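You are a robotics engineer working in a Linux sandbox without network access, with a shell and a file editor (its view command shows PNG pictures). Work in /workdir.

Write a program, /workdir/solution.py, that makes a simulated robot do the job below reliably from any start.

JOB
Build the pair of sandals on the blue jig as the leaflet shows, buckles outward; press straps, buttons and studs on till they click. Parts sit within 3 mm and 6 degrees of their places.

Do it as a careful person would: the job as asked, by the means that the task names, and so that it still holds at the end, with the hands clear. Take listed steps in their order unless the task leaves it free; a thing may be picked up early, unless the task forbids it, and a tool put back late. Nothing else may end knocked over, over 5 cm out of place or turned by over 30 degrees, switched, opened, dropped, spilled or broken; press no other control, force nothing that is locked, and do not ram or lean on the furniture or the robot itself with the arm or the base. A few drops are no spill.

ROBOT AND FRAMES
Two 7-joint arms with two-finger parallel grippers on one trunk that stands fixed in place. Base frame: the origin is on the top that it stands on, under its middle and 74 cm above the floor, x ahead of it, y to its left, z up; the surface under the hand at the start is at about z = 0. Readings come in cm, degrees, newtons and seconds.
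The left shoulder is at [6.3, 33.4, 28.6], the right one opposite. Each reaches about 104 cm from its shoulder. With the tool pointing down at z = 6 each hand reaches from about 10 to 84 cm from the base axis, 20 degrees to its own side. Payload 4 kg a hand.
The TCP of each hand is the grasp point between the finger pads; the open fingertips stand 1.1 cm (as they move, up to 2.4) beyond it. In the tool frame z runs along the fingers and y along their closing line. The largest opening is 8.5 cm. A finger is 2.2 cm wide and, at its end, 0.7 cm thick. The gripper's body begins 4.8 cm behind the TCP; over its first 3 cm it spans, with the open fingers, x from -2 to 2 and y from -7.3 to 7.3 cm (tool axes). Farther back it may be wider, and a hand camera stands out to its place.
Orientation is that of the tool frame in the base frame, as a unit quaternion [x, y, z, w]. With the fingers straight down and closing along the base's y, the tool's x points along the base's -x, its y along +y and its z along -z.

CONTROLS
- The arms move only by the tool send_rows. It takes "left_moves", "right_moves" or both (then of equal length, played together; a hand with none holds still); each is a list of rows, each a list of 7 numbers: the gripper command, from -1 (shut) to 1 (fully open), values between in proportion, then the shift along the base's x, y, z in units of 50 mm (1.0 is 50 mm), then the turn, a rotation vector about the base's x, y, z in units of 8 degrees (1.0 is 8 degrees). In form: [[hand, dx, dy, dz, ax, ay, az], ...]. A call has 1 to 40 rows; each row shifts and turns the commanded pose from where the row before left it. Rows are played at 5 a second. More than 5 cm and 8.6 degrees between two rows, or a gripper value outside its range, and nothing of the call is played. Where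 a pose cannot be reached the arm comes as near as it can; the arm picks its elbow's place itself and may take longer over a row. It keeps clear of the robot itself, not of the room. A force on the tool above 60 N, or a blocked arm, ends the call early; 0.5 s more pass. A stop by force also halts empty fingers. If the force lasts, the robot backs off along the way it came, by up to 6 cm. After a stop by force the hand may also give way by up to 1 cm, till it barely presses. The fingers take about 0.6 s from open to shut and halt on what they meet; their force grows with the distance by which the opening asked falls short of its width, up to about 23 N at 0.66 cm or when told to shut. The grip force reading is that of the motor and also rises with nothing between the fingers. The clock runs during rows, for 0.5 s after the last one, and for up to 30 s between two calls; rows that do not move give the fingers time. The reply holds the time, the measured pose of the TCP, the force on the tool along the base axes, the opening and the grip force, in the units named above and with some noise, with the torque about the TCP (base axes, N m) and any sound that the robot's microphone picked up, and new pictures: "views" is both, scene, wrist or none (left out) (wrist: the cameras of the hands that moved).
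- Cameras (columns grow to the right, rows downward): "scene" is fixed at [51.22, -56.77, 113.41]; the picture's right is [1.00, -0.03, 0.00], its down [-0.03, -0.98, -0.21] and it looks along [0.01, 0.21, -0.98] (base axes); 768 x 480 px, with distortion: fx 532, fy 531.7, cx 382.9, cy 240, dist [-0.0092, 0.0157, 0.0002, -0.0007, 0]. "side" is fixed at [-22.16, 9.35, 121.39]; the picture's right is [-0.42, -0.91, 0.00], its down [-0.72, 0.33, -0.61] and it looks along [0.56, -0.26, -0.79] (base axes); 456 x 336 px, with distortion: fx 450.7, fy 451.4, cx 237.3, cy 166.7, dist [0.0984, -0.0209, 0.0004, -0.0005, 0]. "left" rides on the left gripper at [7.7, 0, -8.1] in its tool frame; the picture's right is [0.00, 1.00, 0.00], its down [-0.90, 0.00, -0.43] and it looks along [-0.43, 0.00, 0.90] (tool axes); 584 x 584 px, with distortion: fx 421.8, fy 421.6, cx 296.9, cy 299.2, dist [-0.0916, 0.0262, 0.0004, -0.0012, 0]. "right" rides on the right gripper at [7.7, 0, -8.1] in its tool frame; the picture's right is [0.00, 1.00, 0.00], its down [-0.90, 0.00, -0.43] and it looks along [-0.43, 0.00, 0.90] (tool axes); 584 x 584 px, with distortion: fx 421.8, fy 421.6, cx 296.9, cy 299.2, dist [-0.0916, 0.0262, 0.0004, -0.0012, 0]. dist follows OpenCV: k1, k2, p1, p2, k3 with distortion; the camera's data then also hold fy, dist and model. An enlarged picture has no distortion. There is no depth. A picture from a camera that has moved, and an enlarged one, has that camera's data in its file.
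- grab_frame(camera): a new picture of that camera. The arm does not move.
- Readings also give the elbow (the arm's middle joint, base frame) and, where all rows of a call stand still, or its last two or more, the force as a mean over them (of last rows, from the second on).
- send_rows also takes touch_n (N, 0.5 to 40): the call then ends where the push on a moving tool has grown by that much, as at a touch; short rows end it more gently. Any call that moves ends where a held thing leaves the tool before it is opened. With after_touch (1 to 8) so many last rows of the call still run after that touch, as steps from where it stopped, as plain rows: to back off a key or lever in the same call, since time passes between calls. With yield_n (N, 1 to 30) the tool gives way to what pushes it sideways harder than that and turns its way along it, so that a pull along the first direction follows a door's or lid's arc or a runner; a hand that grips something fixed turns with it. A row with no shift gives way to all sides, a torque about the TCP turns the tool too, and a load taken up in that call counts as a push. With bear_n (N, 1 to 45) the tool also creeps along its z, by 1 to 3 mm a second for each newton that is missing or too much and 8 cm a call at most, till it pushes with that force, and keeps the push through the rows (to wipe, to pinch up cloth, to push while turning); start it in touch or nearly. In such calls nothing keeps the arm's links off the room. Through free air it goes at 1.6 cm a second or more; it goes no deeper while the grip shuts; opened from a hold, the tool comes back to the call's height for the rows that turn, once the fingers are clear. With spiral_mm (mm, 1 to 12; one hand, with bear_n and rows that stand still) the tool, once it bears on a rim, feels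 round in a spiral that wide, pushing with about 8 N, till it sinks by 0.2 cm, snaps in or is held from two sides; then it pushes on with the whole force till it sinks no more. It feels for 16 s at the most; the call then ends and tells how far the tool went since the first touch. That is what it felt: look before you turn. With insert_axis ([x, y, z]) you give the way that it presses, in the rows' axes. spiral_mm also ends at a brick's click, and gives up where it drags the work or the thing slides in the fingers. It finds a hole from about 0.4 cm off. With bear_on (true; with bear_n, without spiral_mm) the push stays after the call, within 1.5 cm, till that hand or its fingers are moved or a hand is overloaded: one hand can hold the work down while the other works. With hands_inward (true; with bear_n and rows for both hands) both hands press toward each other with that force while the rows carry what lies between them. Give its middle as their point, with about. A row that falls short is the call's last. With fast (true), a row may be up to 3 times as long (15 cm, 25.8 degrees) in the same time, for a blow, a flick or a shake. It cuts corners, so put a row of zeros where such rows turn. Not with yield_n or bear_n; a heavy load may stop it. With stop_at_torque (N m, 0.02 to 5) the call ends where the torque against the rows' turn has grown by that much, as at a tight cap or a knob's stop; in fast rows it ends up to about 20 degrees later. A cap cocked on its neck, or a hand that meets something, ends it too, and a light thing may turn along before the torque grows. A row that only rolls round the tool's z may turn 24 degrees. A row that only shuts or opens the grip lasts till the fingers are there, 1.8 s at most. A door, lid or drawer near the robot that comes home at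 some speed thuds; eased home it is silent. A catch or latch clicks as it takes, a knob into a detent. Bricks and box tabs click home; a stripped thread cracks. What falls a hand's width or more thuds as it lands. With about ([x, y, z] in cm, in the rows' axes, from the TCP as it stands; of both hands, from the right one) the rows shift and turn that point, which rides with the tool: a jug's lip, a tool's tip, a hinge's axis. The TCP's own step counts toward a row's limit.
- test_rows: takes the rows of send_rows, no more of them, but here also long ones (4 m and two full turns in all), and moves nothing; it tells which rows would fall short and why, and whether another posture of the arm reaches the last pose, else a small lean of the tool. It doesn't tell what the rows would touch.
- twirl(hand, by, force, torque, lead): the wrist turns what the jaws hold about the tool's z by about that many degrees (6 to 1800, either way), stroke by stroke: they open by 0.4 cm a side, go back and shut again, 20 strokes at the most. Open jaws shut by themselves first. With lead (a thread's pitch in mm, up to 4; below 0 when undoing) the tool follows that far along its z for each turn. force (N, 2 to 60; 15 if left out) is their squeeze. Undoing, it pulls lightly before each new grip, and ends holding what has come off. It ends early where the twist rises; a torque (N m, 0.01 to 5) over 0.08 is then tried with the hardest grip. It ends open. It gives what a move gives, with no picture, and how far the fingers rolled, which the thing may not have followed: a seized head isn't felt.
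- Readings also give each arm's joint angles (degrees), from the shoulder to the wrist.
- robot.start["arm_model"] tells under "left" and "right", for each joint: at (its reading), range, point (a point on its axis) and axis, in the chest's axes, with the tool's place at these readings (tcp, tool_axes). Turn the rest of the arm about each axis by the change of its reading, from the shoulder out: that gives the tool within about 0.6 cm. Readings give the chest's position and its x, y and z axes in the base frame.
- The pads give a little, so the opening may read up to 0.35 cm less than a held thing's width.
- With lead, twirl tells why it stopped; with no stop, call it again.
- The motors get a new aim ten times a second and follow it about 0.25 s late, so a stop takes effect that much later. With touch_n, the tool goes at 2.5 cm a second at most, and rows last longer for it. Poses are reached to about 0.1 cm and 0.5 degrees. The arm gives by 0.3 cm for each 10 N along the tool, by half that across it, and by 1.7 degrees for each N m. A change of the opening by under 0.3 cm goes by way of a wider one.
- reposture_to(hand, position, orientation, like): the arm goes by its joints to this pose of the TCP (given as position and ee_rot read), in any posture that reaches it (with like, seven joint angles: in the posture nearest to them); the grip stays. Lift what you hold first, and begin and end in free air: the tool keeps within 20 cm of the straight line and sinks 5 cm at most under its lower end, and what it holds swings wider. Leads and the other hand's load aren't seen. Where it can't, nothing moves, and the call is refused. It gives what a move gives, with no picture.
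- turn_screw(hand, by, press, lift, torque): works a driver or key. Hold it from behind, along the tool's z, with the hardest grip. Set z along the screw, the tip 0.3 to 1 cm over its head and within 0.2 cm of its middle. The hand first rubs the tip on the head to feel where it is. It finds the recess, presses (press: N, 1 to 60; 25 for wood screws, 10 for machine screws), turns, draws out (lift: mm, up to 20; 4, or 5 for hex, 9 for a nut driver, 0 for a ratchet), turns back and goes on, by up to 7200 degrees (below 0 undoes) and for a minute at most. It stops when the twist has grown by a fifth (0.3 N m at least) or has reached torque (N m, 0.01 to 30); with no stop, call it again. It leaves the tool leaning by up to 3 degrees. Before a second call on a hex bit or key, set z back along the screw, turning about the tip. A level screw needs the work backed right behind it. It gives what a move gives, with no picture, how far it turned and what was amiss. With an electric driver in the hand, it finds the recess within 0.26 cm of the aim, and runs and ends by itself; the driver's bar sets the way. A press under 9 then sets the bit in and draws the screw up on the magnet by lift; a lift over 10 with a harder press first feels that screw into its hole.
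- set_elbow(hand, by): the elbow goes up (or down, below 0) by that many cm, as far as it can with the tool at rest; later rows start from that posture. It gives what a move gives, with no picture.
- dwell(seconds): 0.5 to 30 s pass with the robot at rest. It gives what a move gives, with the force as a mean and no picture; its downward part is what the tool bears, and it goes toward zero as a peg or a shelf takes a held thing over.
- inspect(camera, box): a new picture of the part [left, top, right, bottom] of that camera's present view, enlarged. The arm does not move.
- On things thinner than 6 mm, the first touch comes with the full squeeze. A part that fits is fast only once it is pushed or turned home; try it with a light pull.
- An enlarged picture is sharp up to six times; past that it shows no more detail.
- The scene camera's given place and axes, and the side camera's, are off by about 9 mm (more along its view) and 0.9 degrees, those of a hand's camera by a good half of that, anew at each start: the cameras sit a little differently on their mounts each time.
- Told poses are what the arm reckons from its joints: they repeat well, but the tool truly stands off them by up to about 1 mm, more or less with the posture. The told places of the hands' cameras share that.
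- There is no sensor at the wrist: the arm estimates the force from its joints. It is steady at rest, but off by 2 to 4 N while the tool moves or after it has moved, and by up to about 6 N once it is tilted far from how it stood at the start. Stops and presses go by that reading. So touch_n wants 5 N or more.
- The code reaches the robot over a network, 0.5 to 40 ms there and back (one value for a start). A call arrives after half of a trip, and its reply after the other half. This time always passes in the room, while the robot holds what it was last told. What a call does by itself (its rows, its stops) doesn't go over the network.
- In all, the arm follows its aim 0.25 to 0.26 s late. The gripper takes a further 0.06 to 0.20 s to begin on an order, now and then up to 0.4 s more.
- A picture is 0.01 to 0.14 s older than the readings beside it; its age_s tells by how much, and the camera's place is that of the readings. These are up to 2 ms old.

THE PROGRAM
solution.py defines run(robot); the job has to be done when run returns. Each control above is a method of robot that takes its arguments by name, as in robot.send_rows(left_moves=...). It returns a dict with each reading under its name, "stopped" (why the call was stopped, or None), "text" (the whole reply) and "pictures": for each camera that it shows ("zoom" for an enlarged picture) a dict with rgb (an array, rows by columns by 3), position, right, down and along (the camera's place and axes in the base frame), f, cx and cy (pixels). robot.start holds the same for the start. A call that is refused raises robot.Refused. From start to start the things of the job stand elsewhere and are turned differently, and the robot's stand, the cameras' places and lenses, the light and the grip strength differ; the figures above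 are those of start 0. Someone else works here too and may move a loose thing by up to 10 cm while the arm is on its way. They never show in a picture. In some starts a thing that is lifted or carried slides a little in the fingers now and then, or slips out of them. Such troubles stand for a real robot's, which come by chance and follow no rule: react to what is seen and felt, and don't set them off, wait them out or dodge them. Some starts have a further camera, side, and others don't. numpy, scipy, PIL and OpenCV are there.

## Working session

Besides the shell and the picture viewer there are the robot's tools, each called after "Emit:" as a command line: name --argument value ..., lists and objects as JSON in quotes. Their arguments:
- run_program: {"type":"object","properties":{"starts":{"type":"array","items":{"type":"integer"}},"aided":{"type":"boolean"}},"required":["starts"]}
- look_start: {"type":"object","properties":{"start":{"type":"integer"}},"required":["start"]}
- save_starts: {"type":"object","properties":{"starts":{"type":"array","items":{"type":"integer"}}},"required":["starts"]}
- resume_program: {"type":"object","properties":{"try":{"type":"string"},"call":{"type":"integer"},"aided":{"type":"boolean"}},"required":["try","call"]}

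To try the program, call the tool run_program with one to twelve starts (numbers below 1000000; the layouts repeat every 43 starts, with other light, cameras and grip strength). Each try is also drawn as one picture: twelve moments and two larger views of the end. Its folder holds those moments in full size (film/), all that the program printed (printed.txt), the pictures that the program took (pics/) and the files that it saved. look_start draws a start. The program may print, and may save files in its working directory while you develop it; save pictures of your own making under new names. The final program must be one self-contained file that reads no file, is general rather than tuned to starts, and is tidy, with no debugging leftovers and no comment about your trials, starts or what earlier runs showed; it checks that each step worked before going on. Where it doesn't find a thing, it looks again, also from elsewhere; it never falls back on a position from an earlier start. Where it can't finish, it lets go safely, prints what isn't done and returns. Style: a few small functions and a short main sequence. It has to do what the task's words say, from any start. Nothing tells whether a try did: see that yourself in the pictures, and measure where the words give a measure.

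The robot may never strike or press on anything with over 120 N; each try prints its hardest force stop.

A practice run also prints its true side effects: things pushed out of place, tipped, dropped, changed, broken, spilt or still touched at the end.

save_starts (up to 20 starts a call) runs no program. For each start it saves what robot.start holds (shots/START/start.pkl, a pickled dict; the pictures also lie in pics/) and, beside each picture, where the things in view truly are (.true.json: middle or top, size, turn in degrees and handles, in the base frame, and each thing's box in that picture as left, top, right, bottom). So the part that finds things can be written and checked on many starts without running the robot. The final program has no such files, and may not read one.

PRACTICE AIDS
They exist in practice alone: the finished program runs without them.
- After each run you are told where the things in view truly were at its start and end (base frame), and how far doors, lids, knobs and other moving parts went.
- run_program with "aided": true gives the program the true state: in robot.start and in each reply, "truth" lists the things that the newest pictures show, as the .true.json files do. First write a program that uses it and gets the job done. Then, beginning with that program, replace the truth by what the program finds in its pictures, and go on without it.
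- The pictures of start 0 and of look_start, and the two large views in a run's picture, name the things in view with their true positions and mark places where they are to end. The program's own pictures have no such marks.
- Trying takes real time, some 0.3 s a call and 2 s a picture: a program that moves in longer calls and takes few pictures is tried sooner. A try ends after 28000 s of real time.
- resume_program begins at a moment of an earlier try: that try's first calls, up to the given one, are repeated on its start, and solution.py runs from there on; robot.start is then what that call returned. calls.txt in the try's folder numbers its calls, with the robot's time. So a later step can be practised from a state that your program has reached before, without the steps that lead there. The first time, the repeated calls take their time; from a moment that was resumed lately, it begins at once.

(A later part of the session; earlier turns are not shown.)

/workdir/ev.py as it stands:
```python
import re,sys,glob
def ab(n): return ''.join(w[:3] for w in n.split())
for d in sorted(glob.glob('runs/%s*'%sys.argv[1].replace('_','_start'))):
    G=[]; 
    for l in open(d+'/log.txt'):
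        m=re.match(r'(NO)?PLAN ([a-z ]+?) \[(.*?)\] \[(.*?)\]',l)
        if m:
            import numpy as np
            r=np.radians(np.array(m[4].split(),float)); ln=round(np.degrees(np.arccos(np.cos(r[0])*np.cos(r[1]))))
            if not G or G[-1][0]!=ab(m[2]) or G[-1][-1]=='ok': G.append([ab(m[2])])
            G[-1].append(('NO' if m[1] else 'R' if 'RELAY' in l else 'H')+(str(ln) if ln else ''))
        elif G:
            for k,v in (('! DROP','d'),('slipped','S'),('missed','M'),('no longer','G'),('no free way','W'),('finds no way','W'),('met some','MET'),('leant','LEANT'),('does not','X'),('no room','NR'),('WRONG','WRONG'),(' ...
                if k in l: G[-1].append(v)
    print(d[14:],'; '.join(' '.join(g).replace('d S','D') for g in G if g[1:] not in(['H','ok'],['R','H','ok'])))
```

Emit:
run_program --starts '[69,58,44,47,48,50,51,53,54,62,66,68]' --aided true

```text
start 69: the program ran to its end; ended at 1325 s after 701 calls; force stops 0; side effects: none; picture: runs/023_start69/film.png
truly, at the start (base frame, cm): left sandal sole middle [46.0, 15.1, 1.2], turned 94.0 degrees; left footbed middle [32.6, 25.3, 2.0], turned -90.0 degrees; heel cushion middle [32.3, 44.6, 0.6], turned -163.0 degrees; large flower middle [50.2, 25.1, 2.0], turned -110.0 degrees; small flower middle [52.2, 30.7, 2.0], turned -110.0 degrees; right sandal sole middle [32.8, -18.9, 1.2], turned 90.0 degrees; right footbed middle [22.8, -33.9, 2.0], turned -117.0 degrees; heel cushion middle [55.1, -41.4, 0.6], turned 4.0 degrees; large flower middle [42.9, -34.5, 2.0], turned -95.0 degrees; small flower middle [42.4, -40.5, 2.0], turned -95.0 degrees; left toe strap middle [17.3, 37.1, 3.1], turned -112.0 degrees; left middle strap middle [26.8,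 40.5, 3.4], turned -53.0 degrees; left heel strap middle [9.4, 9.5, 2.6], turned 29.0 degrees; flower button middle [14.1, -2.7, 0.6], turned 180.0 degrees; strap stud middle [44.0, 31.1, 0.6], turned 17.0 degrees; right toe strap middle [64.6, -32.5, 3.1], turned -66.0 degrees
truly, at the end (base frame, cm): left sandal sole middle [33.6, 3.7, 2.2], turned -89.0 degrees; left footbed middle [33.6, 3.7, 3.0], turned -89.0 degrees; heel cushion middle [27.7, 3.6, 2.7], turned 138.0 degrees; large flower middle [37.8, 3.7, 6.4], turned -149.0 degrees; small flower middle [37.7, 3.7, 6.9], turned -149.0 degrees; right sandal sole middle [33.6, -8.7, 2.2], turned -90.0 degrees; right footbed middle [33.6, -8.7, 3.0], turned -90.0 degrees; heel cushion middle [27.8, -8.7, 2.7], turned -1.0 degrees; large flower middle [37.7, -8.6, 6.4], turned -30.0 degrees; small flower middle [37.7, -8.6, 6.9], turned -30.0 degrees; left toe strap middle [37.7, 3.9, 4.7], turned -89.0 degrees; left middle strap middle [32.9, 3.8, 5.0], turned -89.0 degrees; left heel strap middle [27.3, 3.7, 4.2], turned -89.0 degrees; flower button middle [37.7, 3.7, 7.8], turned -155.0 degrees; strap stud middle [32.9, 3.7, 8.3], turned -66.0 degrees; right toe strap middle [37.8, -8.8, 4.7], turned -90.0 degrees
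Setback: the right arm has no free way.
Both sandals are built.
END sim 1325 real 1775 cpu 138 pics 188

start 58: the program ran to its end; ended at 1106 s after 668 calls; force stops 0; side effects: none; picture: runs/023_start58/film.png
truly, at the start (base frame, cm): left sandal sole middle [21.7, -32.6, 1.2], turned -81.0 degrees; left footbed middle [27.0, -21.6, 2.0], turned -82.0 degrees; heel cushion middle [44.4, -35.3, 0.6], turned -23.0 degrees; large flower middle [41.0, -22.7, 2.0], turned -90.0 degrees; small flower middle [41.0, -16.7, 2.0], turned -90.0 degrees; right sandal sole middle [4.2, -62.5, 1.2], turned -143.0 degrees; right footbed middle [27.9, -82.1, 2.0], turned -91.0 degrees; heel cushion middle [45.2, -55.5, 0.6], turned 42.0 degrees; large flower middle [50.7, -78.7, 2.0], turned -107.0 degrees; small flower middle [48.9, -84.5, 2.0], turned -107.0 degrees; left toe strap middle [37.7, -32.7, 3.1], turned 41.0 degrees; left middle strap middle [11.5, -45.9, 3.4], turned -159.0 degrees; left heel strap middle [49.8, -10.5, 2.6], turned 141.0 degrees; flower button middle [48.4, -44.7, 0.6], turned 19.0 degrees; strap stud middle [44.7, -27.9, 0.6], turned -6.0 degrees; right toe strap middle [37.2, -92.4, 3.1], turned -144.0 degrees
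truly, at the end (base frame, cm): left sandal sole middle [28.5, -46.3, 2.2], turned -90.0 degrees; left footbed middle [28.4, -46.3, 3.0], turned -90.0 degrees; heel cushion middle [22.6, -46.3, 2.7], turned -49.0 degrees; large flower middle [32.6, -46.3, 6.4], turned -150.0 degrees; small flower middle [32.6, -46.4, 6.9], turned -90.0 degrees; right sandal sole middle [28.5, -58.7, 2.2], turned -90.0 degrees; right footbed middle [28.5, -58.7, 3.0], turned -90.0 degrees; heel cushion middle [22.6, -58.7, 2.7], turned 14.0 degrees; large flower middle [32.6, -58.6, 6.4], turned -90.0 degrees; small flower middle [32.6, -58.7, 6.9], turned -31.0 degrees; left toe strap middle [32.6, -46.2, 4.7], turned -90.0 degrees; left middle strap middle [27.8, -46.1, 5.0], turned -90.0 degrees; left heel strap middle [22.2, -46.2, 4.2], turned -90.0 degrees; flower button middle [32.6, -46.3, 7.8], turned -68.0 degrees; strap stud middle [27.8, -46.3, 8.3], turned -36.0 degrees; right toe strap middle [32.6, -58.8, 4.7], turned -90.0 degrees
Both sandals are built.
END sim 1106 real 1528 cpu 79 pics 168

start 44: the program ran to its end; ended at 1808 s after 1033 calls; force stops 1, the hardest at 60 N; side effects: none; picture: runs/023_start44/film.png
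truly, at the start (base frame, cm): left sandal sole middle [38.2, -14.0, 1.2], turned -42.0 degrees; left footbed middle [31.1, -4.2, 2.0], turned -66.0 degrees; heel cushion middle [67.4, -12.3, 0.6], turned 165.0 degrees; large flower middle [39.4, 7.7, 2.0], turned -45.0 degrees; small flower middle [35.1, 11.9, 2.0], turned -45.0 degrees; right sandal sole middle [47.1, -50.0, 1.2], turned 50.0 degrees; right footbed middle [77.1, -51.5, 2.0], turned -50.0 degrees; heel cushion middle [68.7, -22.5, 0.6], turned -75.0 degrees; large flower middle [89.0, -40.4, 2.0], turned -7.0 degrees; small flower middle [95.0, -41.1, 2.0], turned -7.0 degrees; left toe strap middle [20.8, -35.6, 3.1], turned -2.0 degrees; left middle strap middle [15.7, -10.7, 3.4], turned 82.0 degrees; left heel strap middle [34.7, -37.8, 2.6], turned 100.0 degrees; flower button middle [55.6, -0.7, 0.6], turned -140.0 degrees; strap stud middle [50.0, 3.1, 0.6], turned -64.0 degrees; right toe strap middle [76.8, -26.3, 3.1], turned 96.0 degrees
truly, at the end (base frame, cm): left sandal sole middle [49.3, -23.3, 2.2], turned -45.0 degrees; left footbed middle [49.4, -23.3, 3.0], turned -45.0 degrees; heel cushion middle [45.2, -27.4, 2.7], turned -180.0 degrees; large flower middle [60.9, -29.0, 6.4], turned -104.0 degrees; small flower middle [52.2, -20.4, 6.4], turned -106.0 degrees; right sandal sole middle [58.0, -32.0, 2.2], turned -45.0 degrees; right footbed middle [58.1, -32.0, 3.0], turned -45.0 degrees; heel cushion middle [53.9, -36.1, 2.7], turned -64.0 degrees; large flower middle [54.4, -51.8, 1.6], turned 153.0 degrees; small flower middle [60.9, -29.0, 6.9], turned 16.0 degrees; left toe strap middle [52.2, -20.3, 4.7], turned -45.0 degrees; left middle strap middle [48.7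, -23.6, 5.0], turned -45.0 degrees; left heel strap middle [44.7, -27.6, 4.2], turned -45.0 degrees; flower button middle [52.3, -20.4, 7.8], turned 175.0 degrees; strap stud middle [48.8, -23.7, 8.3], turned -117.0 degrees; right toe strap middle [61.1, -29.1, 4.7], turned -45.0 degrees
Setback: the large flower does not go in as it is held.
Not done (dev): ['large flower'] the large flower is nowhere to be seen
Both sandals are built.
END sim 1808 real 2394 cpu 187 pics 303

start 47: the program ran to its end; ended at 1342 s after 739 calls; force stops 0; side effects: none; picture: runs/023_start47/film.png
truly, at the start (base frame, cm): left sandal sole middle [30.9, -2.7, 1.2], turned 131.0 degrees; left footbed middle [17.6, -1.9, 2.0], turned -45.0 degrees; heel cushion middle [45.0, -4.4, 0.6], turned -142.0 degrees; large flower middle [32.2, 12.0, 2.0], turned -73.0 degrees; small flower middle [30.5, 17.7, 2.0], turned -73.0 degrees; right sandal sole middle [48.2, -37.4, 1.2], turned 137.0 degrees; right footbed middle [56.5, -42.3, 2.0], turned -44.0 degrees; heel cushion middle [37.8, -48.1, 0.6], turned -114.0 degrees; large flower middle [66.4, -30.9, 2.0], turned -32.0 degrees; small flower middle [71.5, -34.1, 2.0], turned -32.0 degrees; left toe strap middle [18.0, 23.5, 3.1], turned 66.0 degrees; left middle strap middle [18.0, -15.4, 3.4], turned -44.0 degrees; left heel strap middle [21.4, 11.9, 2.6], turned 120.0 degrees; flower button middle [45.5, 0.8, 0.6], turned 13.0 degrees; strap stud middle [8.7, 4.2, 0.6], turned -9.0 degrees; right toe strap middle [63.8, -47.2, 3.1], turned -35.0 degrees
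truly, at the end (base frame, cm): left sandal sole middle [35.3, -16.2, 2.2], turned -45.0 degrees; left footbed middle [35.3, -16.1, 3.0], turned -44.0 degrees; heel cushion middle [39.9, -29.0, 2.7], turned 98.0 degrees; large flower middle [38.2, -13.3, 6.4], turned -105.0 degrees; small flower middle [38.2, -13.3, 6.9], turned -105.0 degrees; right sandal sole middle [44.0, -24.9, 2.2], turned -46.0 degrees; right footbed middle [44.1, -25.0, 3.0], turned -46.0 degrees; heel cushion middle [31.1, -20.3, 2.7], turned 146.0 degrees; large flower middle [47.0, -22.0, 6.4], turned -46.0 degrees; small flower middle [47.0, -22.1, 6.9], turned 15.0 degrees; left toe strap middle [38.1, -13.1, 4.7], turned -45.0 degrees; left middle strap middle [34.7, -16.5, 5.0], turned -45.0 degrees; left heel strap middle [30.7, -20.5, 4.2], turned -45.0 degrees; flower button middle [38.2, -13.2, 7.8], turned -44.0 degrees; strap stud middle [34.8, -16.6, 8.3], turned -1.0 degrees; right toe strap middle [47.1, -22.1, 4.7], turned -45.0 degrees
Both sandals are built.
END sim 1342 real 1872 cpu 122 pics 207

start 48: the program ran to its end; ended at 1081 s after 613 calls; force stops 0; side effects: none; picture: runs/023_start48/film.png
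truly, at the start (base frame, cm): left sandal sole middle [27.7, -9.1, 1.2], turned 139.0 degrees; left footbed middle [25.2, 1.8, 2.0], turned -48.0 degrees; heel cushion middle [21.4, 15.8, 0.6], turned -107.0 degrees; large flower middle [32.5, 12.4, 2.0], turned -53.0 degrees; small flower middle [28.9, 17.2, 2.0], turned -53.0 degrees; right sandal sole middle [55.5, -32.2, 1.2], turned -46.0 degrees; right footbed middle [59.7, -43.3, 2.0], turned -55.0 degrees; heel cushion middle [70.5, -15.9, 0.6], turned 105.0 degrees; large flower middle [74.7, -29.0, 2.0], turned -23.0 degrees; small flower middle [80.2, -31.3, 2.0], turned -23.0 degrees; left toe strap middle [18.6, 24.6, 3.1], turned -22.0 degrees; left middle strap middle [12.7, 2.9, 3.4], turned -135.0 degrees; left heel strap middle [40.0, 22.2, 2.6], turned 12.0 degrees; flower button middle [8.6, 13.6, 0.6], turned 162.0 degrees; strap stud middle [40.8, 13.5, 0.6], turned 109.0 degrees; right toe strap middle [59.4, -15.5, 3.1], turned -42.0 degrees
truly, at the end (base frame, cm): left sandal sole middle [38.9, -12.4, 2.2], turned -45.0 degrees; left footbed middle [38.8, -12.3, 3.0], turned -45.0 degrees; heel cushion middle [34.6, -16.4, 2.7], turned -127.0 degrees; large flower middle [41.8, -9.4, 6.4], turned -106.0 degrees; small flower middle [41.8, -9.4, 6.9], turned -105.0 degrees; right sandal sole middle [47.5, -21.3, 2.2], turned -45.0 degrees; right footbed middle [47.5, -21.3, 3.0], turned -45.0 degrees; heel cushion middle [43.4, -25.3, 2.7], turned 58.0 degrees; large flower middle [50.5, -18.3, 6.4], turned -45.0 degrees; small flower middle [50.4, -18.3, 6.9], turned 75.0 degrees; left toe strap middle [41.7, -9.4, 4.7], turned -46.0 degrees; left middle strap middle [38.2, -12.7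, 5.0], turned -45.0 degrees; left heel strap middle [34.3, -16.7, 4.2], turned -45.0 degrees; flower button middle [41.8, -9.5, 7.8], turned 117.0 degrees; strap stud middle [38.3, -12.8, 8.3], turned 98.0 degrees; right toe strap middle [50.5, -18.4, 4.7], turned -45.0 degrees
Both sandals are built.
END sim 1081 real 1572 cpu 91 pics 177

start 50: the program ran to its end; ended at 1182 s after 659 calls; force stops 0; side effects: none; picture: runs/023_start50/film.png
truly, at the start (base frame, cm): left sandal sole middle [19.4, -13.4, 1.2], turned -42.0 degrees; left footbed middle [20.0, 1.7, 2.0], turned -48.0 degrees; heel cushion middle [40.6, 2.7, 0.6], turned -73.0 degrees; large flower middle [32.3, 14.4, 2.0], turned -50.0 degrees; small flower middle [28.4, 18.9, 2.0], turned -50.0 degrees; right sandal sole middle [33.3, -44.7, 1.2], turned 79.0 degrees; right footbed middle [65.7, -38.0, 2.0], turned -40.0 degrees; heel cushion middle [51.5, -0.2, 0.6], turned -92.0 degrees; large flower middle [77.2, -29.2, 2.0], turned -44.0 degrees; small flower middle [81.5, -33.4, 2.0], turned -44.0 degrees; left toe strap middle [40.5, 25.1, 3.1], turned 106.0 degrees; left middle strap middle [10.5, 3.5, 3.4], turned 54.0 degrees; left heel strap middle [18.6, 17.0, 2.6], turned 176.0 degrees; flower button middle [33.8, -2.6, 0.6], turned 0.0 degrees; strap stud middle [28.0, -28.1, 0.6], turned -129.0 degrees; right toe strap middle [86.5, -12.4, 3.1], turned 23.0 degrees
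truly, at the end (base frame, cm): left sandal sole middle [38.9, -12.6, 2.2], turned -44.0 degrees; left footbed middle [39.0, -12.5, 3.0], turned -45.0 degrees; heel cushion middle [34.8, -16.7, 2.7], turned -111.0 degrees; large flower middle [41.9, -9.7, 6.4], turned -104.0 degrees; small flower middle [41.8, -9.6, 6.9], turned -165.0 degrees; right sandal sole middle [47.5, -21.3, 2.2], turned -45.0 degrees; right footbed middle [47.6, -21.3, 3.0], turned -45.0 degrees; heel cushion middle [43.4, -25.5, 2.7], turned -106.0 degrees; large flower middle [50.5, -18.4, 6.4], turned -105.0 degrees; small flower middle [50.5, -18.4, 6.9], turned -45.0 degrees; left toe strap middle [41.7, -9.5, 4.7], turned -45.0 degrees; left middle strap middle [38.3, -12.9, 5.0], turned -44.0 degrees; left heel strap middle [34.4, -17.0, 4.2], turned -44.0 degrees; flower button middle [41.8, -9.6, 7.8], turned -43.0 degrees; strap stud middle [38.4, -13.0, 8.3], turned -142.0 degrees; right toe strap middle [50.5, -18.5, 4.7], turned -45.0 degrees
Setback: the left sole is no longer where it was.
Both sandals are built.
END sim 1182 real 1643 cpu 101 pics 186

start 51: the program ran to its end; ended at 2069 s after 995 calls; force stops 0; side effects: none; picture: runs/023_start51/film.png
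truly, at the start (base frame, cm): left sandal sole middle [31.7, -8.5, 1.2], turned -45.0 degrees; left footbed middle [24.6, -0.7, 2.0], turned -48.0 degrees; heel cushion middle [40.0, 6.1, 0.6], turned -24.0 degrees; large flower middle [30.2, 11.3, 2.0], turned -48.0 degrees; small flower middle [26.2, 15.7, 2.0], turned -48.0 degrees; right sandal sole middle [58.8, -36.9, 1.2], turned -45.0 degrees; right footbed middle [65.3, -42.5, 2.0], turned -45.0 degrees; heel cushion middle [69.8, -17.3, 0.6], turned 76.0 degrees; large flower middle [81.3, -29.5, 2.0], turned -53.0 degrees; small flower middle [84.9, -34.3, 2.0], turned -53.0 degrees; left toe strap middle [38.7, 15.3, 3.1], turned 14.0 degrees; left middle strap middle [17.1, -18.2, 3.4], turned 131.0 degrees; left heel strap middle [15.0, 1.7, 2.6], turned -160.0 degrees; flower button middle [45.0, -1.5, 0.6], turned -88.0 degrees; strap stud middle [67.0, -27.3, 0.6], turned 129.0 degrees; right toe strap middle [68.6, -53.6, 3.1], turned 169.0 degrees
truly, at the end (base frame, cm): left sandal sole middle [42.4, -16.1, 2.2], turned -45.0 degrees; left footbed middle [42.4, -16.1, 3.0], turned -45.0 degrees; heel cushion middle [38.3, -20.2, 2.7], turned -68.0 degrees; large flower middle [45.4, -13.2, 6.4], turned -105.0 degrees; small flower middle [45.4, -13.2, 6.9], turned -105.0 degrees; right sandal sole middle [51.1, -24.9, 2.2], turned -45.0 degrees; right footbed middle [51.1, -24.9, 3.0], turned -44.0 degrees; heel cushion middle [47.0, -29.0, 2.7], turned 63.0 degrees; large flower middle [53.9, -22.0, 6.4], turned -105.0 degrees; small flower middle [54.0, -21.9, 6.9], turned -45.0 degrees; left toe strap middle [45.2, -13.1, 4.7], turned -45.0 degrees; left middle strap middle [3.3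, -7.3, 0.9], turned -140.0 degrees; left heel strap middle [37.9, -20.5, 4.2], turned -45.0 degrees; flower button middle [45.3, -13.2, 7.8], turned -88.0 degrees; strap stud middle [67.0, -27.3, 0.6], turned 129.0 degrees; right toe strap middle [54.1, -22.0, 4.7], turned -45.0 degrees
Setback: the fingers missed the left middle strap.
Not done (dev): ['left middle strap'] a step failed again and again
Setback: the large flower is no longer where it was.
Both sandals are built.
END sim 2069 real 2678 cpu 360 pics 268

start 53: the program ran to its end; ended at 1128 s after 607 calls; force stops 0; side effects: none; picture: runs/023_start53/film.png
truly, at the start (base frame, cm): left sandal sole middle [25.3, -31.3, 1.2], turned -4.0 degrees; left footbed middle [18.5, -9.2, 2.0], turned -72.0 degrees; heel cushion middle [12.9, 0.8, 0.6], turned -126.0 degrees; large flower middle [24.2, 6.2, 2.0], turned -27.0 degrees; small flower middle [18.8, 8.9, 2.0], turned -27.0 degrees; right sandal sole middle [62.7, -29.8, 1.2], turned 140.0 degrees; right footbed middle [64.5, -41.3, 2.0], turned -44.0 degrees; heel cushion middle [72.7, -17.4, 0.6], turned -155.0 degrees; large flower middle [77.6, -35.1, 2.0], turned -38.0 degrees; small flower middle [82.3, -38.8, 2.0], turned -38.0 degrees; left toe strap middle [37.9, 6.7, 3.1], turned 109.0 degrees; left middle strap middle [44.8, 0.4, 3.4], turned -60.0 degrees; left heel strap middle [48.2, 28.6, 2.6], turned -57.0 degrees; flower button middle [24.7, 25.5, 0.6], turned 68.0 degrees; strap stud middle [64.7, -9.7, 0.6], turned 28.0 degrees; right toe strap middle [87.7, -21.8, 3.1], turned 94.0 degrees
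truly, at the end (base frame, cm): left sandal sole middle [42.5, -16.0, 2.2], turned -44.0 degrees; left footbed middle [42.4, -16.0, 3.0], turned -44.0 degrees; heel cushion middle [38.3, -20.1, 2.7], turned -80.0 degrees; large flower middle [45.4, -13.1, 6.4], turned -45.0 degrees; small flower middle [45.4, -13.1, 6.9], turned -105.0 degrees; right sandal sole middle [51.1, -24.8, 2.2], turned -45.0 degrees; right footbed middle [51.2, -24.8, 3.0], turned -45.0 degrees; heel cushion middle [47.0, -28.9, 2.7], turned -145.0 degrees; large flower middle [54.1, -21.8, 6.4], turned -45.0 degrees; small flower middle [54.1, -21.9, 6.9], turned -46.0 degrees; left toe strap middle [45.3, -13.0, 4.7], turned -45.0 degrees; left middle strap middle [41.9, -16.4, 5.0], turned -45.0 degrees; left heel strap middle [37.9, -20.4, 4.2], turned -45.0 degrees; flower button middle [45.4, -13.1, 7.8], turned 22.0 degrees; strap stud middle [42.0, -16.5, 8.3], turned 44.0 degrees; right toe strap middle [54.2, -22.0, 4.7], turned -45.0 degrees
Both sandals are built.
END sim 1128 real 1533 cpu 81 pics 167

start 54: the program ran to its end; ended at 1272 s after 692 calls; force stops 0; side effects: none; picture: runs/023_start54/film.png
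truly, at the start (base frame, cm): left sandal sole middle [30.9, 17.3, 1.2], turned -90.0 degrees; left footbed middle [27.6, 27.2, 2.0], turned -91.0 degrees; heel cushion middle [49.4, 5.1, 0.6], turned -27.0 degrees; large flower middle [41.8, 32.5, 2.0], turned -87.0 degrees; small flower middle [41.5, 38.5, 2.0], turned -87.0 degrees; right sandal sole middle [10.5, -9.4, 1.2], turned -5.0 degrees; right footbed middle [38.3, -21.2, 2.0], turned -78.0 degrees; heel cushion middle [52.1, -0.2, 0.6], turned -164.0 degrees; large flower middle [39.4, -31.6, 2.0], turned -75.0 degrees; small flower middle [40.9, -37.4, 2.0], turned -75.0 degrees; left toe strap middle [1.6, 12.6, 3.1], turned -31.0 degrees; left middle strap middle [30.0, 39.3, 3.4], turned -63.0 degrees; left heel strap middle [50.1, 13.0, 2.6], turned -164.0 degrees; flower button middle [49.6, -13.5, 0.6], turned 8.0 degrees; strap stud middle [56.7, 29.1, 0.6], turned 134.0 degrees; right toe strap middle [58.2, -37.1, 3.1], turned 123.0 degrees
truly, at the end (base frame, cm): left sandal sole middle [33.6, 3.7, 2.2], turned -89.0 degrees; left footbed middle [33.6, 3.7, 3.0], turned -90.0 degrees; heel cushion middle [27.8, 3.6, 2.7], turned -32.0 degrees; large flower middle [37.8, 3.7, 6.4], turned -149.0 degrees; small flower middle [37.8, 3.7, 6.9], turned -89.0 degrees; right sandal sole middle [33.6, -8.7, 2.2], turned -91.0 degrees; right footbed middle [33.7, -8.7, 3.0], turned -91.0 degrees; heel cushion middle [27.8, -8.6, 2.7], turned 161.0 degrees; large flower middle [37.8, -8.7, 6.4], turned -30.0 degrees; small flower middle [37.8, -8.7, 6.9], turned -30.0 degrees; left toe strap middle [37.8, 3.9, 4.7], turned -89.0 degrees; left middle strap middle [33.0, 3.8, 5.0], turned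 -89.0 degrees; left heel strap middle [27.3, 3.7, 4.2], turned -89.0 degrees; flower button middle [37.8, 3.7, 7.8], turned -54.0 degrees; strap stud middle [33.0, 3.7, 8.3], turned 75.0 degrees; right toe strap middle [37.8, -8.8, 4.7], turned -90.0 degrees
Setback: the fingers missed the right heel strap.
Both sandals are built.
END sim 1272 real 1700 cpu 86 pics 175

start 62: the program ran to its end; ended at 1180 s after 639 calls; force stops 0; side effects: none; picture: runs/023_start62/film.png
truly, at the start (base frame, cm): left sandal sole middle [25.4, -17.1, 1.2], turned -22.0 degrees; left footbed middle [18.7, -3.3, 2.0], turned -27.0 degrees; heel cushion middle [16.9, 9.0, 0.6], turned 55.0 degrees; large flower middle [33.0, 3.2, 2.0], turned -38.0 degrees; small flower middle [28.3, 6.9, 2.0], turned -38.0 degrees; right sandal sole middle [42.6, -47.7, 1.2], turned 70.0 degrees; right footbed middle [66.6, -39.4, 2.0], turned -56.0 degrees; heel cushion middle [72.2, -12.9, 0.6], turned 122.0 degrees; large flower middle [85.2, -26.8, 2.0], turned -75.0 degrees; small flower middle [86.7, -32.6, 2.0], turned -75.0 degrees; left toe strap middle [46.6, 4.4, 3.1], turned 129.0 degrees; left middle strap middle [22.4, 17.0, 3.4], turned -130.0 degrees; left heel strap middle [39.3, -0.6, 2.6], turned 48.0 degrees; flower button middle [37.6, 13.5, 0.6], turned -127.0 degrees; strap stud middle [39.7, 9.0, 0.6], turned -8.0 degrees; right toe strap middle [76.6, -18.7, 3.1], turned -55.0 degrees
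truly, at the end (base frame, cm): left sandal sole middle [42.3, -16.2, 2.2], turned -45.0 degrees; left footbed middle [42.4, -16.2, 3.0], turned -45.0 degrees; heel cushion middle [38.2, -20.3, 2.7], turned 13.0 degrees; large flower middle [45.3, -13.2, 6.4], turned -105.0 degrees; small flower middle [45.2, -13.2, 6.9], turned -105.0 degrees; right sandal sole middle [51.0, -24.9, 2.2], turned -46.0 degrees; right footbed middle [51.1, -24.8, 3.0], turned -46.0 degrees; heel cushion middle [46.9, -28.9, 2.7], turned 70.0 degrees; large flower middle [53.9, -22.0, 6.4], turned -46.0 degrees; small flower middle [54.0, -21.9, 6.9], turned -105.0 degrees; left toe strap middle [45.1, -13.1, 4.7], turned -45.0 degrees; left middle strap middle [41.7, -16.5, 5.0], turned -45.0 degrees; left heel strap middle [37.8, -20.6, 4.2], turned -45.0 degrees; flower button middle [45.2, -13.2, 7.8], turned -171.0 degrees; strap stud middle [41.8, -16.6, 8.3], turned -58.0 degrees; right toe strap middle [54.1, -22.0, 4.7], turned -45.0 degrees
Setback: the yellow stud is no longer where it was.
Both sandals are built.
END sim 1180 real 1691 cpu 122 pics 183

start 66: the program ran to its end; ended at 1114 s after 606 calls; force stops 0; side effects: none; picture: runs/023_start66/film.png
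truly, at the start (base frame, cm): left sandal sole middle [26.1, -13.3, 1.2], turned -88.0 degrees; left footbed middle [24.1, -2.4, 2.0], turned -76.0 degrees; heel cushion middle [18.4, 8.6, 0.6], turned 66.0 degrees; large flower middle [45.1, -5.0, 2.0], turned -82.0 degrees; small flower middle [44.3, 0.9, 2.0], turned -82.0 degrees; right sandal sole middle [29.4, -52.3, 1.2], turned -85.0 degrees; right footbed middle [26.3, -63.6, 2.0], turned -78.0 degrees; heel cushion middle [46.1, -41.8, 0.6], turned -57.0 degrees; large flower middle [43.0, -61.9, 2.0], turned -80.0 degrees; small flower middle [44.1, -67.8, 2.0], turned -80.0 degrees; left toe strap middle [40.2, -14.6, 3.1], turned 98.0 degrees; left middle strap middle [46.8, 11.7, 3.4], turned 60.0 degrees; left heel strap middle [11.4, -20.5, 2.6], turned -9.0 degrees; flower button middle [43.3, -22.7, 0.6], turned -68.0 degrees; strap stud middle [46.3, -30.6, 0.6], turned 117.0 degrees; right toe strap middle [51.8, -58.3, 3.1], turned -43.0 degrees
truly, at the end (base frame, cm): left sandal sole middle [28.5, -26.4, 2.2], turned -90.0 degrees; left footbed middle [28.5, -26.3, 3.0], turned -90.0 degrees; heel cushion middle [22.7, -26.4, 2.7], turned 9.0 degrees; large flower middle [32.6, -26.4, 6.4], turned -90.0 degrees; small flower middle [32.7, -26.4, 6.9], turned -90.0 degrees; right sandal sole middle [28.6, -38.6, 2.2], turned -91.0 degrees; right footbed middle [28.6, -38.7, 3.0], turned -91.0 degrees; heel cushion middle [22.8, -38.6, 2.7], turned 3.0 degrees; large flower middle [32.7, -38.7, 6.4], turned -90.0 degrees; small flower middle [32.8, -38.7, 6.9], turned -90.0 degrees; left toe strap middle [32.6, -26.2, 4.7], turned -90.0 degrees; left middle strap middle [27.8, -26.2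, 5.0], turned -89.0 degrees; left heel strap middle [22.2, -26.3, 4.2], turned -90.0 degrees; flower button middle [32.6, -26.4, 7.8], turned -69.0 degrees; strap stud middle [27.8, -26.3, 8.3], turned 141.0 degrees; right toe strap middle [32.7, -38.8, 4.7], turned -90.0 degrees
Setback: the right heel strap is no longer where it was.
Both sandals are built.
END sim 1114 real 1553 cpu 116 pics 173

start 68: the program ran to its end; ended at 1152 s after 644 calls; force stops 0; side effects: none; picture: runs/023_start68/film.png
truly, at the start (base frame, cm): left sandal sole middle [22.3, -14.6, 1.2], turned -83.0 degrees; left footbed middle [23.2, -1.7, 2.0], turned -74.0 degrees; heel cushion middle [52.3, -36.2, 0.6], turned 60.0 degrees; large flower middle [41.8, -0.5, 2.0], turned -107.0 degrees; small flower middle [43.6, 5.2, 2.0], turned -107.0 degrees; right sandal sole middle [31.8, -50.7, 1.2], turned -92.0 degrees; right footbed middle [30.5, -62.0, 2.0], turned -95.0 degrees; heel cushion middle [51.0, -71.1, 0.6], turned -40.0 degrees; large flower middle [43.0, -59.0, 2.0], turned -85.0 degrees; small flower middle [43.5, -65.0, 2.0], turned -85.0 degrees; left toe strap middle [42.1, -11.6, 3.1], turned -155.0 degrees; left middle strap middle [61.8, 9.9, 3.4], turned -108.0 degrees; left heel strap middle [15.3, 12.1, 2.6], turned 96.0 degrees; flower button middle [48.9, -7.2, 0.6], turned -64.0 degrees; strap stud middle [53.2, -50.9, 0.6], turned -135.0 degrees; right toe strap middle [16.1, -55.4, 3.1], turned -173.0 degrees
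truly, at the end (base frame, cm): left sandal sole middle [33.6, -26.3, 2.2], turned -90.0 degrees; left footbed middle [33.6, -26.3, 3.0], turned -90.0 degrees; heel cushion middle [27.7, -26.3, 2.7], turned 127.0 degrees; large flower middle [37.7, -26.3, 6.4], turned -150.0 degrees; small flower middle [37.6, -26.4, 6.9], turned -150.0 degrees; right sandal sole middle [33.5, -38.7, 2.2], turned -91.0 degrees; right footbed middle [33.5, -38.7, 3.0], turned -91.0 degrees; heel cushion middle [27.6, -38.6, 2.7], turned -102.0 degrees; large flower middle [37.6, -38.7, 6.4], turned -30.0 degrees; small flower middle [37.6, -38.7, 6.9], turned -30.0 degrees; left toe strap middle [37.7, -26.2, 4.7], turned -90.0 degrees; left middle strap middle [32.9, -26.1, 5.0], turned -90.0 degrees; left heel strap middle [27.3, -26.2, 4.2], turned -90.0 degrees; flower button middle [37.7, -26.4, 7.8], turned -119.0 degrees; strap stud middle [32.9, -26.3, 8.3], turned -136.0 degrees; right toe strap middle [37.6, -38.8, 4.7], turned -91.0 degrees
Setback: the left sole is no longer where it was.
Both sandals are built.
END sim 1152 real 1581 cpu 99 pics 184
```

```bash
cd /workdir && wc -l src/*.py && python3 ev.py 023 | cut -c1-220 | head -80
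```

```text
  343 src/a_shapes.py
  286 src/b_vision.py
  180 src/c_arm.py
  177 src/d_bench.py
  287 src/e_know.py
  229 src/f_plan.py
  271 src/g_work.py
  132 src/z_dev.py
 1905 total
44 lefmidstr H m m m m ok; leftoestr H m m m m ok; larflo H S H S R S R180 S R180 H m m m m m m m m X R180 R90 H ok FAIL
47 heecus H S H S R180 S R180 R92 H ok; heecus R93 R91 H ok
48 rigfoo H m ok; smaflo R S H ok
50 lefsol H G H ok; rigfoo H m ok
51 lefmidstr H S; lefmidstr R89 M R89 M R90 M R90 M R90 M R90 M R90 M R90 M R89 M R92 M R90 M R90 M R89 M R90 M R89 M R89 M R90 M FAIL; larflo R H G H S H ok; smaflo H S H ok
53 
54 righeestr H M R H ok
58 leffoo H m ok
62 yelstu H G
66 righeestr R H G
68 lefsol H G H ok; rigsol H S R11 H S H ok
69 leftoestr H W H ok
```

```bash
cd /workdir && cat src/g_work.py
```

```text
# ---------------------------------------------------------------- handling the parts

DITHER = 0.11 * np.array([[0, 0], [0, 0], [-1, 0], [1, 0], [0, 1], [0, -1], [-2, 0], [2, 0]])


def level_axes(tool):
    """Axes with z up and y along the closing line."""
    return frame(turn=np.degrees(np.arctan2(-tool[0, 1], tool[1, 1])) * Z)


def check_load(bench, arm):
    """See how the part sits in the fingers, in case it has slid; returns the view."""
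    held = Thing(arm.load.shape, arm.tool @ arm.load.pose)
    view = arm.picture(held.centre - 1.5 * Z, norm(held.shape.size) + 6)
    held.pose = view.tool @ arm.load.pose
    sight, axes, large = bench.sight(view, held), level_axes(view.tool), held.shape.size.max() > 4
    seen = fit(held, [sight], (0.3, 0.1, 0.15 * (slant(view.pose) > 45), 0, 0, 2), 0.3, axes)
    if arm.load.examined or lean(held.pose) > 10:
        held.support = sight.support(held) + 0.08
        slid = [fit(held, [sight], (0.4, 0.1, *large * np.array([0.1, 1, 1]) * ease, 1.5), 0.3 * ease, axes)
                for ease in (1, 3)]
        seen = best_of([held, seen, slid[0], replace(slid[1], support=slid[1].support - 0.08)], 1)[0]
    arm.load = Thing(held.shape, inv(view.tool) @ seen.pose, seen.support, examined=True)
    return view


def withdraw(reach):
    reach.arm.slide(raised(reach.arm.aim, reach.lift), reach.high)


def let_go(reach):
    arm = reach.arm
    arm.load = None
    arm.open_to(max(arm.gap, reach.grip.width) + PLAY)
    withdraw(reach)
    arm.open_to(WIDE_OPEN)


def close_in(bench, part, reach):
    """Look once more from just above the part and shut the fingers on it. Returns the aim and if the part showed."""
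    arm, start = reach.arm, raised(reach.low, reach.lift)
    arm.opening, shift = reach.opening, frame(reach.run_up)
    rise = part.corners[:, 2].max() + 0.7 - lowest_tip(start, arm.opening)
    above = start + np.clip(rise / (reach.high - start)[2, 3], 0, 1) * (reach.high - start)
    arm.slide(shift @ reach.high, shift @ above, touch_n=10)
    view = arm.picture(part.centre, norm(part.shape.size) + 2)
    seen = fit(part, [bench.sight(view, part)], (0.3, 0.3, 0.15, 0, 0, 20) if slant(view.pose) > 45 else ON_TABLE, 0.4)
    shows = seen.support > 0.55 * part.support
    if not (shows or bench.under_cloth(part)):
        let_go(reach)
        raise Setback(f'the {part.shape.name} is no longer where it was')
    low = (seen if shows else part).pose @ inv(part.pose) @ reach.low
    if arm.slide(shift @ raised(low, reach.lift), shift @ low, low, pace=0.4, touch_n=10):
        if reach.grounded:
            arm.lower(0.3, 5)
            arm.ease_off()
        arm.open_to(0)
    return low, shows


def pick_up(bench, part, reach):
    """Grip a part, make sure that it is held as planned, and lift it."""
    arm = reach.arm
    bench.balked.append(reach)
    bench.travel(arm, reach.joints)
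    low, shows = close_in(bench, part, reach)
    bench.loose.remove(part)
    if abs(arm.gap - reach.grip.width + 0.1) < 0.45 and not arm.empty:
        arm.load = Thing(part.shape, frame(origin(inv(arm.tool) @ low) * [1, 0, 1]) @ inv(reach.hold), part.support)
        if shows:
            check_load(bench, arm)
    leeway = 0.19 if part.shape in ARCHES and lean(part.pose) < 1 else 0.6      # a buckle on the other leg exceeds it
    if not arm.load or arm.load.support < 0.35 * part.support or abs((arm.load.pose @ reach.hold)[1, 3]) > leeway:
        bench.loose.append(part)
        let_go(reach)
        raise Setback(f'the fingers missed the {part.shape.name}')
    bench.balked.pop()
    withdraw(reach)


def lay_down(bench, reach):
    """Leave the held part on the table."""
    arm, part = reach.arm, Thing(reach.seat.shape, reach.seat.pose, 1.0, examined=True)
    bench.travel(arm, reach.joints)
    check_load(bench, arm)
    if not arm.slide(raised(part.pose @ inv(arm.load.pose), reach.lift), touch_n=10):
        bench.clutter = np.vstack([bench.clutter, part.centre])
        withdraw(reach)
        raise Setback(f'there is no room to lay the {part.shape.name} down')
    arm.lower(reach.lift + 0.6, 6)
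    let_go(reach)
    bench.loose.append(part)


def aim_at(bench, arm, seat):
    """Measure the held part and what it goes on, both in one picture."""
    view = check_load(bench, arm)
    base, held = seat.base.thing, Thing(seat.shape, view.tool @ arm.load.pose)
    seen = fit(base, [bench.sight(view, base, held)], (0.3, 0.3, 0 if base.shape in ARCHES else 0.1, 0, 0, 1), 0.45)
    return (seen if seen.support > 0.4 else base).pose @ seat.offset


def insert(arm, seat, home):
    """Lower the held part into its seat, and press it home if it went in. True if it clicked or is all the way down."""
    clicks = arm.clicks

    def height():
        return (arm.tool - home)[2, 3]

    def seated():
        return arm.clicks > clicks if seat.clicks else height() < 0.15

    arm.slide(raised(home, seat.entry + 0.35), pace=0.4, touch_n=10)
    arm.lower(seat.entry + 0.4, 7)
    if not seated() and height() < seat.entry - 0.22:
        arm.press(seated, 16 if seat.clicks else 10)
    return seated() or height() < 0.28


def lies_home(bench, arm, part):
    """Whether a part that was just let go of is seen to lie fully down in its seat."""
    views = [arm.picture(part.centre, norm(part.shape.size) + 4)]
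    views.append(close_view(bench, part, *views))
    seen = fit_both(part, [bench.sight(view, part) for view in views], (0.3, 0.3, 0.3, 3, 3, 10), 0.5)
    return seen.support > 0.25 and (seen.support < 0.5 or (seen.corners - part.corners)[:, 2].max() < 0.38)


def mount(bench, reach):
    """Put the held part into its seat, aiming afresh and a little aside after each miss."""
    arm, seat = reach.arm, reach.seat
    spin = inv(seat.pose) @ reach.low @ inv(reach.hold)
    axes = level_axes(reach.low)[:3, :2]
    hover = frame(axes @ [0, 1.6 * (seat.shape in FOOTBEDS)] + (seat.entry + 0.8) * Z)
    bench.travel(arm, reach.joints)
    check_load(bench, arm)
    part = Thing(seat.shape, seat.pose @ spin, 1.0, examined=True)
    for dither in DITHER:
        if arm.load.support < 0.35 or not arm.slide(hover @ part.pose @ inv(arm.load.pose), touch_n=10):
            break
        pose = aim_at(bench, arm, seat) @ spin
        part.pose = raised(pose, (part.pose - pose)[2, 3])
        home, clicks = frame(axes @ dither) @ pose @ inv(arm.load.pose), arm.clicks
        if insert(arm, seat, home):
            let_go(reach)
            bench.loose.append(part)
            if not (arm.clicks > clicks or lies_home(bench, arm, part)):
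                raise Setback(f'the {seat.shape.name} does not lie as it should')
            seat.thing = part
            bench.mounted.append(bench.loose.pop())
            bench.unmounted.remove(part.shape)
            return
        arm.slide(raised(home, seat.entry + 0.5), pace=0.5)
    withdraw(reach)
    raise Setback(f'the {seat.shape.name} does not go in as it is held')


def free_hand(bench, pick, seat):
    """After a setback, lay aside what the hand still holds, or note where it fell."""
    arm = pick.arm
    for _ in range(3):
        if arm.load and not arm.empty:
            grasp = replace(pick, hold=inv(arm.load.pose), joints=arm.joints)
            with suppress(Setback):
                if put := best_stop(bench, arm.load, [grasp], seat)[2]:
                    lay_down(bench, put)
    if arm.load:
        part, arm.load, start = arm.load, None, arm.aim
        if not arm.empty:
            arm.lower(start[2, 3], 7)
        part.pose = arm.tool @ part.pose
        bench.loose.append(Thing(part.shape, raised(part.pose, -underside(part)), 1.0, examined=True))
        arm.open_to(WIDE_OPEN)
        arm.slide(start)


def carry(bench, part, seat):
    """Mount a part, or make that easier: bring it to a handier spot, or else clear its neighbour away."""
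    pick, put = plan_carry(bench, part, seat)
    if pick is None and len(bench.loose) > 1:
        others = [thing for thing in bench.loose if thing is not part]
        neighbour = min(others, key=lambda thing: room_around(balls_of(part), [thing]))
        if room_around(balls_of(part), [neighbour]) < 5 and (neighbour := examine(bench, neighbour)):
            part, seat, (pick, put) = neighbour, None, plan_carry(bench, neighbour)
    bench.tightest = TIGHTEST if pick else max(bench.tightest - 0.3, -0.95)
    if pick is None:
        raise Setback(f'neither hand can get at the {part.shape.name}')
    try:
        pick_up(bench, part, pick)
        (mount if put.seat is seat else lay_down)(bench, put)
    except Setback:
        bench.upset.add(part.shape)
        free_hand(bench, pick, seat)
        raise


def press_again(bench, part):
    """Press on a mounted part with the fingertips, in case it is the one that was heard to pop."""
    grip = Grip((0, -0.5, 5.2), 0, 4.1, 0) if part.shape in HEEL_STRAPS else Grip(part.shape.size[2] * Z, 0, 0, 0)
    reaches = [reach_for(bench, arm, part, grip, hold, 1.5, bench.mounted)
               for arm, hold in product(bench.arms, holds(part, grip))]
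    for reach in sorted(filter(None, reaches), key=lambda reach: reach.cost)[:1]:
        arm, clicks = reach.arm, bench.clicks
        bench.travel(arm, reach.joints)
        arm.open_to(grip.width)
        if arm.slide(raised(reach.low, 1), touch_n=10):
            arm.lower(1.2, 7)
            arm.press(lambda: bench.clicks > clicks, 14)
        withdraw(reach)
        arm.open_to(WIDE_OPEN)


# ---------------------------------------------------------------- the job

def seats_of(jig, side):
    """The seats of the left (0) or right (1) sandal, in the leaflet's order."""
    def at(x, y, z):
        return frame((x if side else -x, y, z))

    sole = Seat(SOLES[side], Seat(JIG, None, jig.pose, thing=jig), at(6.15, 0.33, 1.0), 1.1)
    middle = Seat(MIDDLE_STRAPS[side], sole, at(0.042, -0.685, 0.6), 1.1, 1.1, True)
    toe = Seat(TOE_STRAPS[side], sole, at(0.008, 4.106, 0.6), 1.1, 1.1, True)
    return [sole,
            Seat(CUSHION, sole, at(*POCKET[:2], 1.1), 0.6, 0.6),
            Seat(FOOTBEDS[side], sole, at(0, 0, 1.7), 0.6),
            Seat(HEEL_STRAPS[side], sole, at(-0.022, -5.082, 0.6), 1.1, 1.1, True),
            middle, toe,
            Seat(LARGE_FLOWER, toe, at(0, 0, 4.53), 1.67),
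            Seat(SMALL_FLOWER, toe, at(0, 0, 5.03), 1.17),
            Seat(BUTTONS[side], toe, at(0, 0, 5.56), 0.64, clicks=True),
            Seat(STUDS[side], middle, at(0, 0, 6.04), 0.66, clicks=True)]


def do_step(bench, seats):
    """Fill the like seats of both sandals, beginning afresh after each setback."""
    for _ in range(20):
        part = locate(bench, [seat.shape for seat in seats if seat.thing is None])
        vacant = [seat for seat in seats if seat.thing is None and seat.shape is part.shape]
        try:
            carry(bench, part, min(vacant, key=lambda seat: norm(origin(seat.pose) - part.centre)))
        except Setback as setback:
            print(f'Setback: {setback}.')
        if all(seat.thing for seat in seats):
            return
    raise Setback('a step failed again and again')


def make_fast(bench, seats):
    """See to it that as many joints have clicked as there are straps, buttons and studs in place."""
    parts = [seat.thing for seat in seats if seat.clicks and seat.thing]
    for part in 2 * parts[::-1]:
        if bench.clicks < len(parts):
            with suppress(Setback):
                press_again(bench, part)
    return bench.clicks >= len(parts)


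def run(robot):
    bench, steps = Bench(robot), []
    try:
        get_to_know(bench)
        steps = list(zip(seats_of(bench.jig, 0), seats_of(bench.jig, 1)))
        for seats in steps:
            do_step(bench, seats)
            fast = make_fast(bench, sum(steps, ()))
        print('Both sandals are built.' if fast else 'Not done: a joint came apart and did not click again.')
    except Setback as setback:
        missing = ', '.join(seat.shape.name for seat in sum(steps, ()) if seat.thing is None)
        print(f'Not done, since {setback}. Still to be mounted: {missing or "all parts"}.')
    for arm in bench.arms:
        with suppress(Setback):
            bench.park(arm)
```

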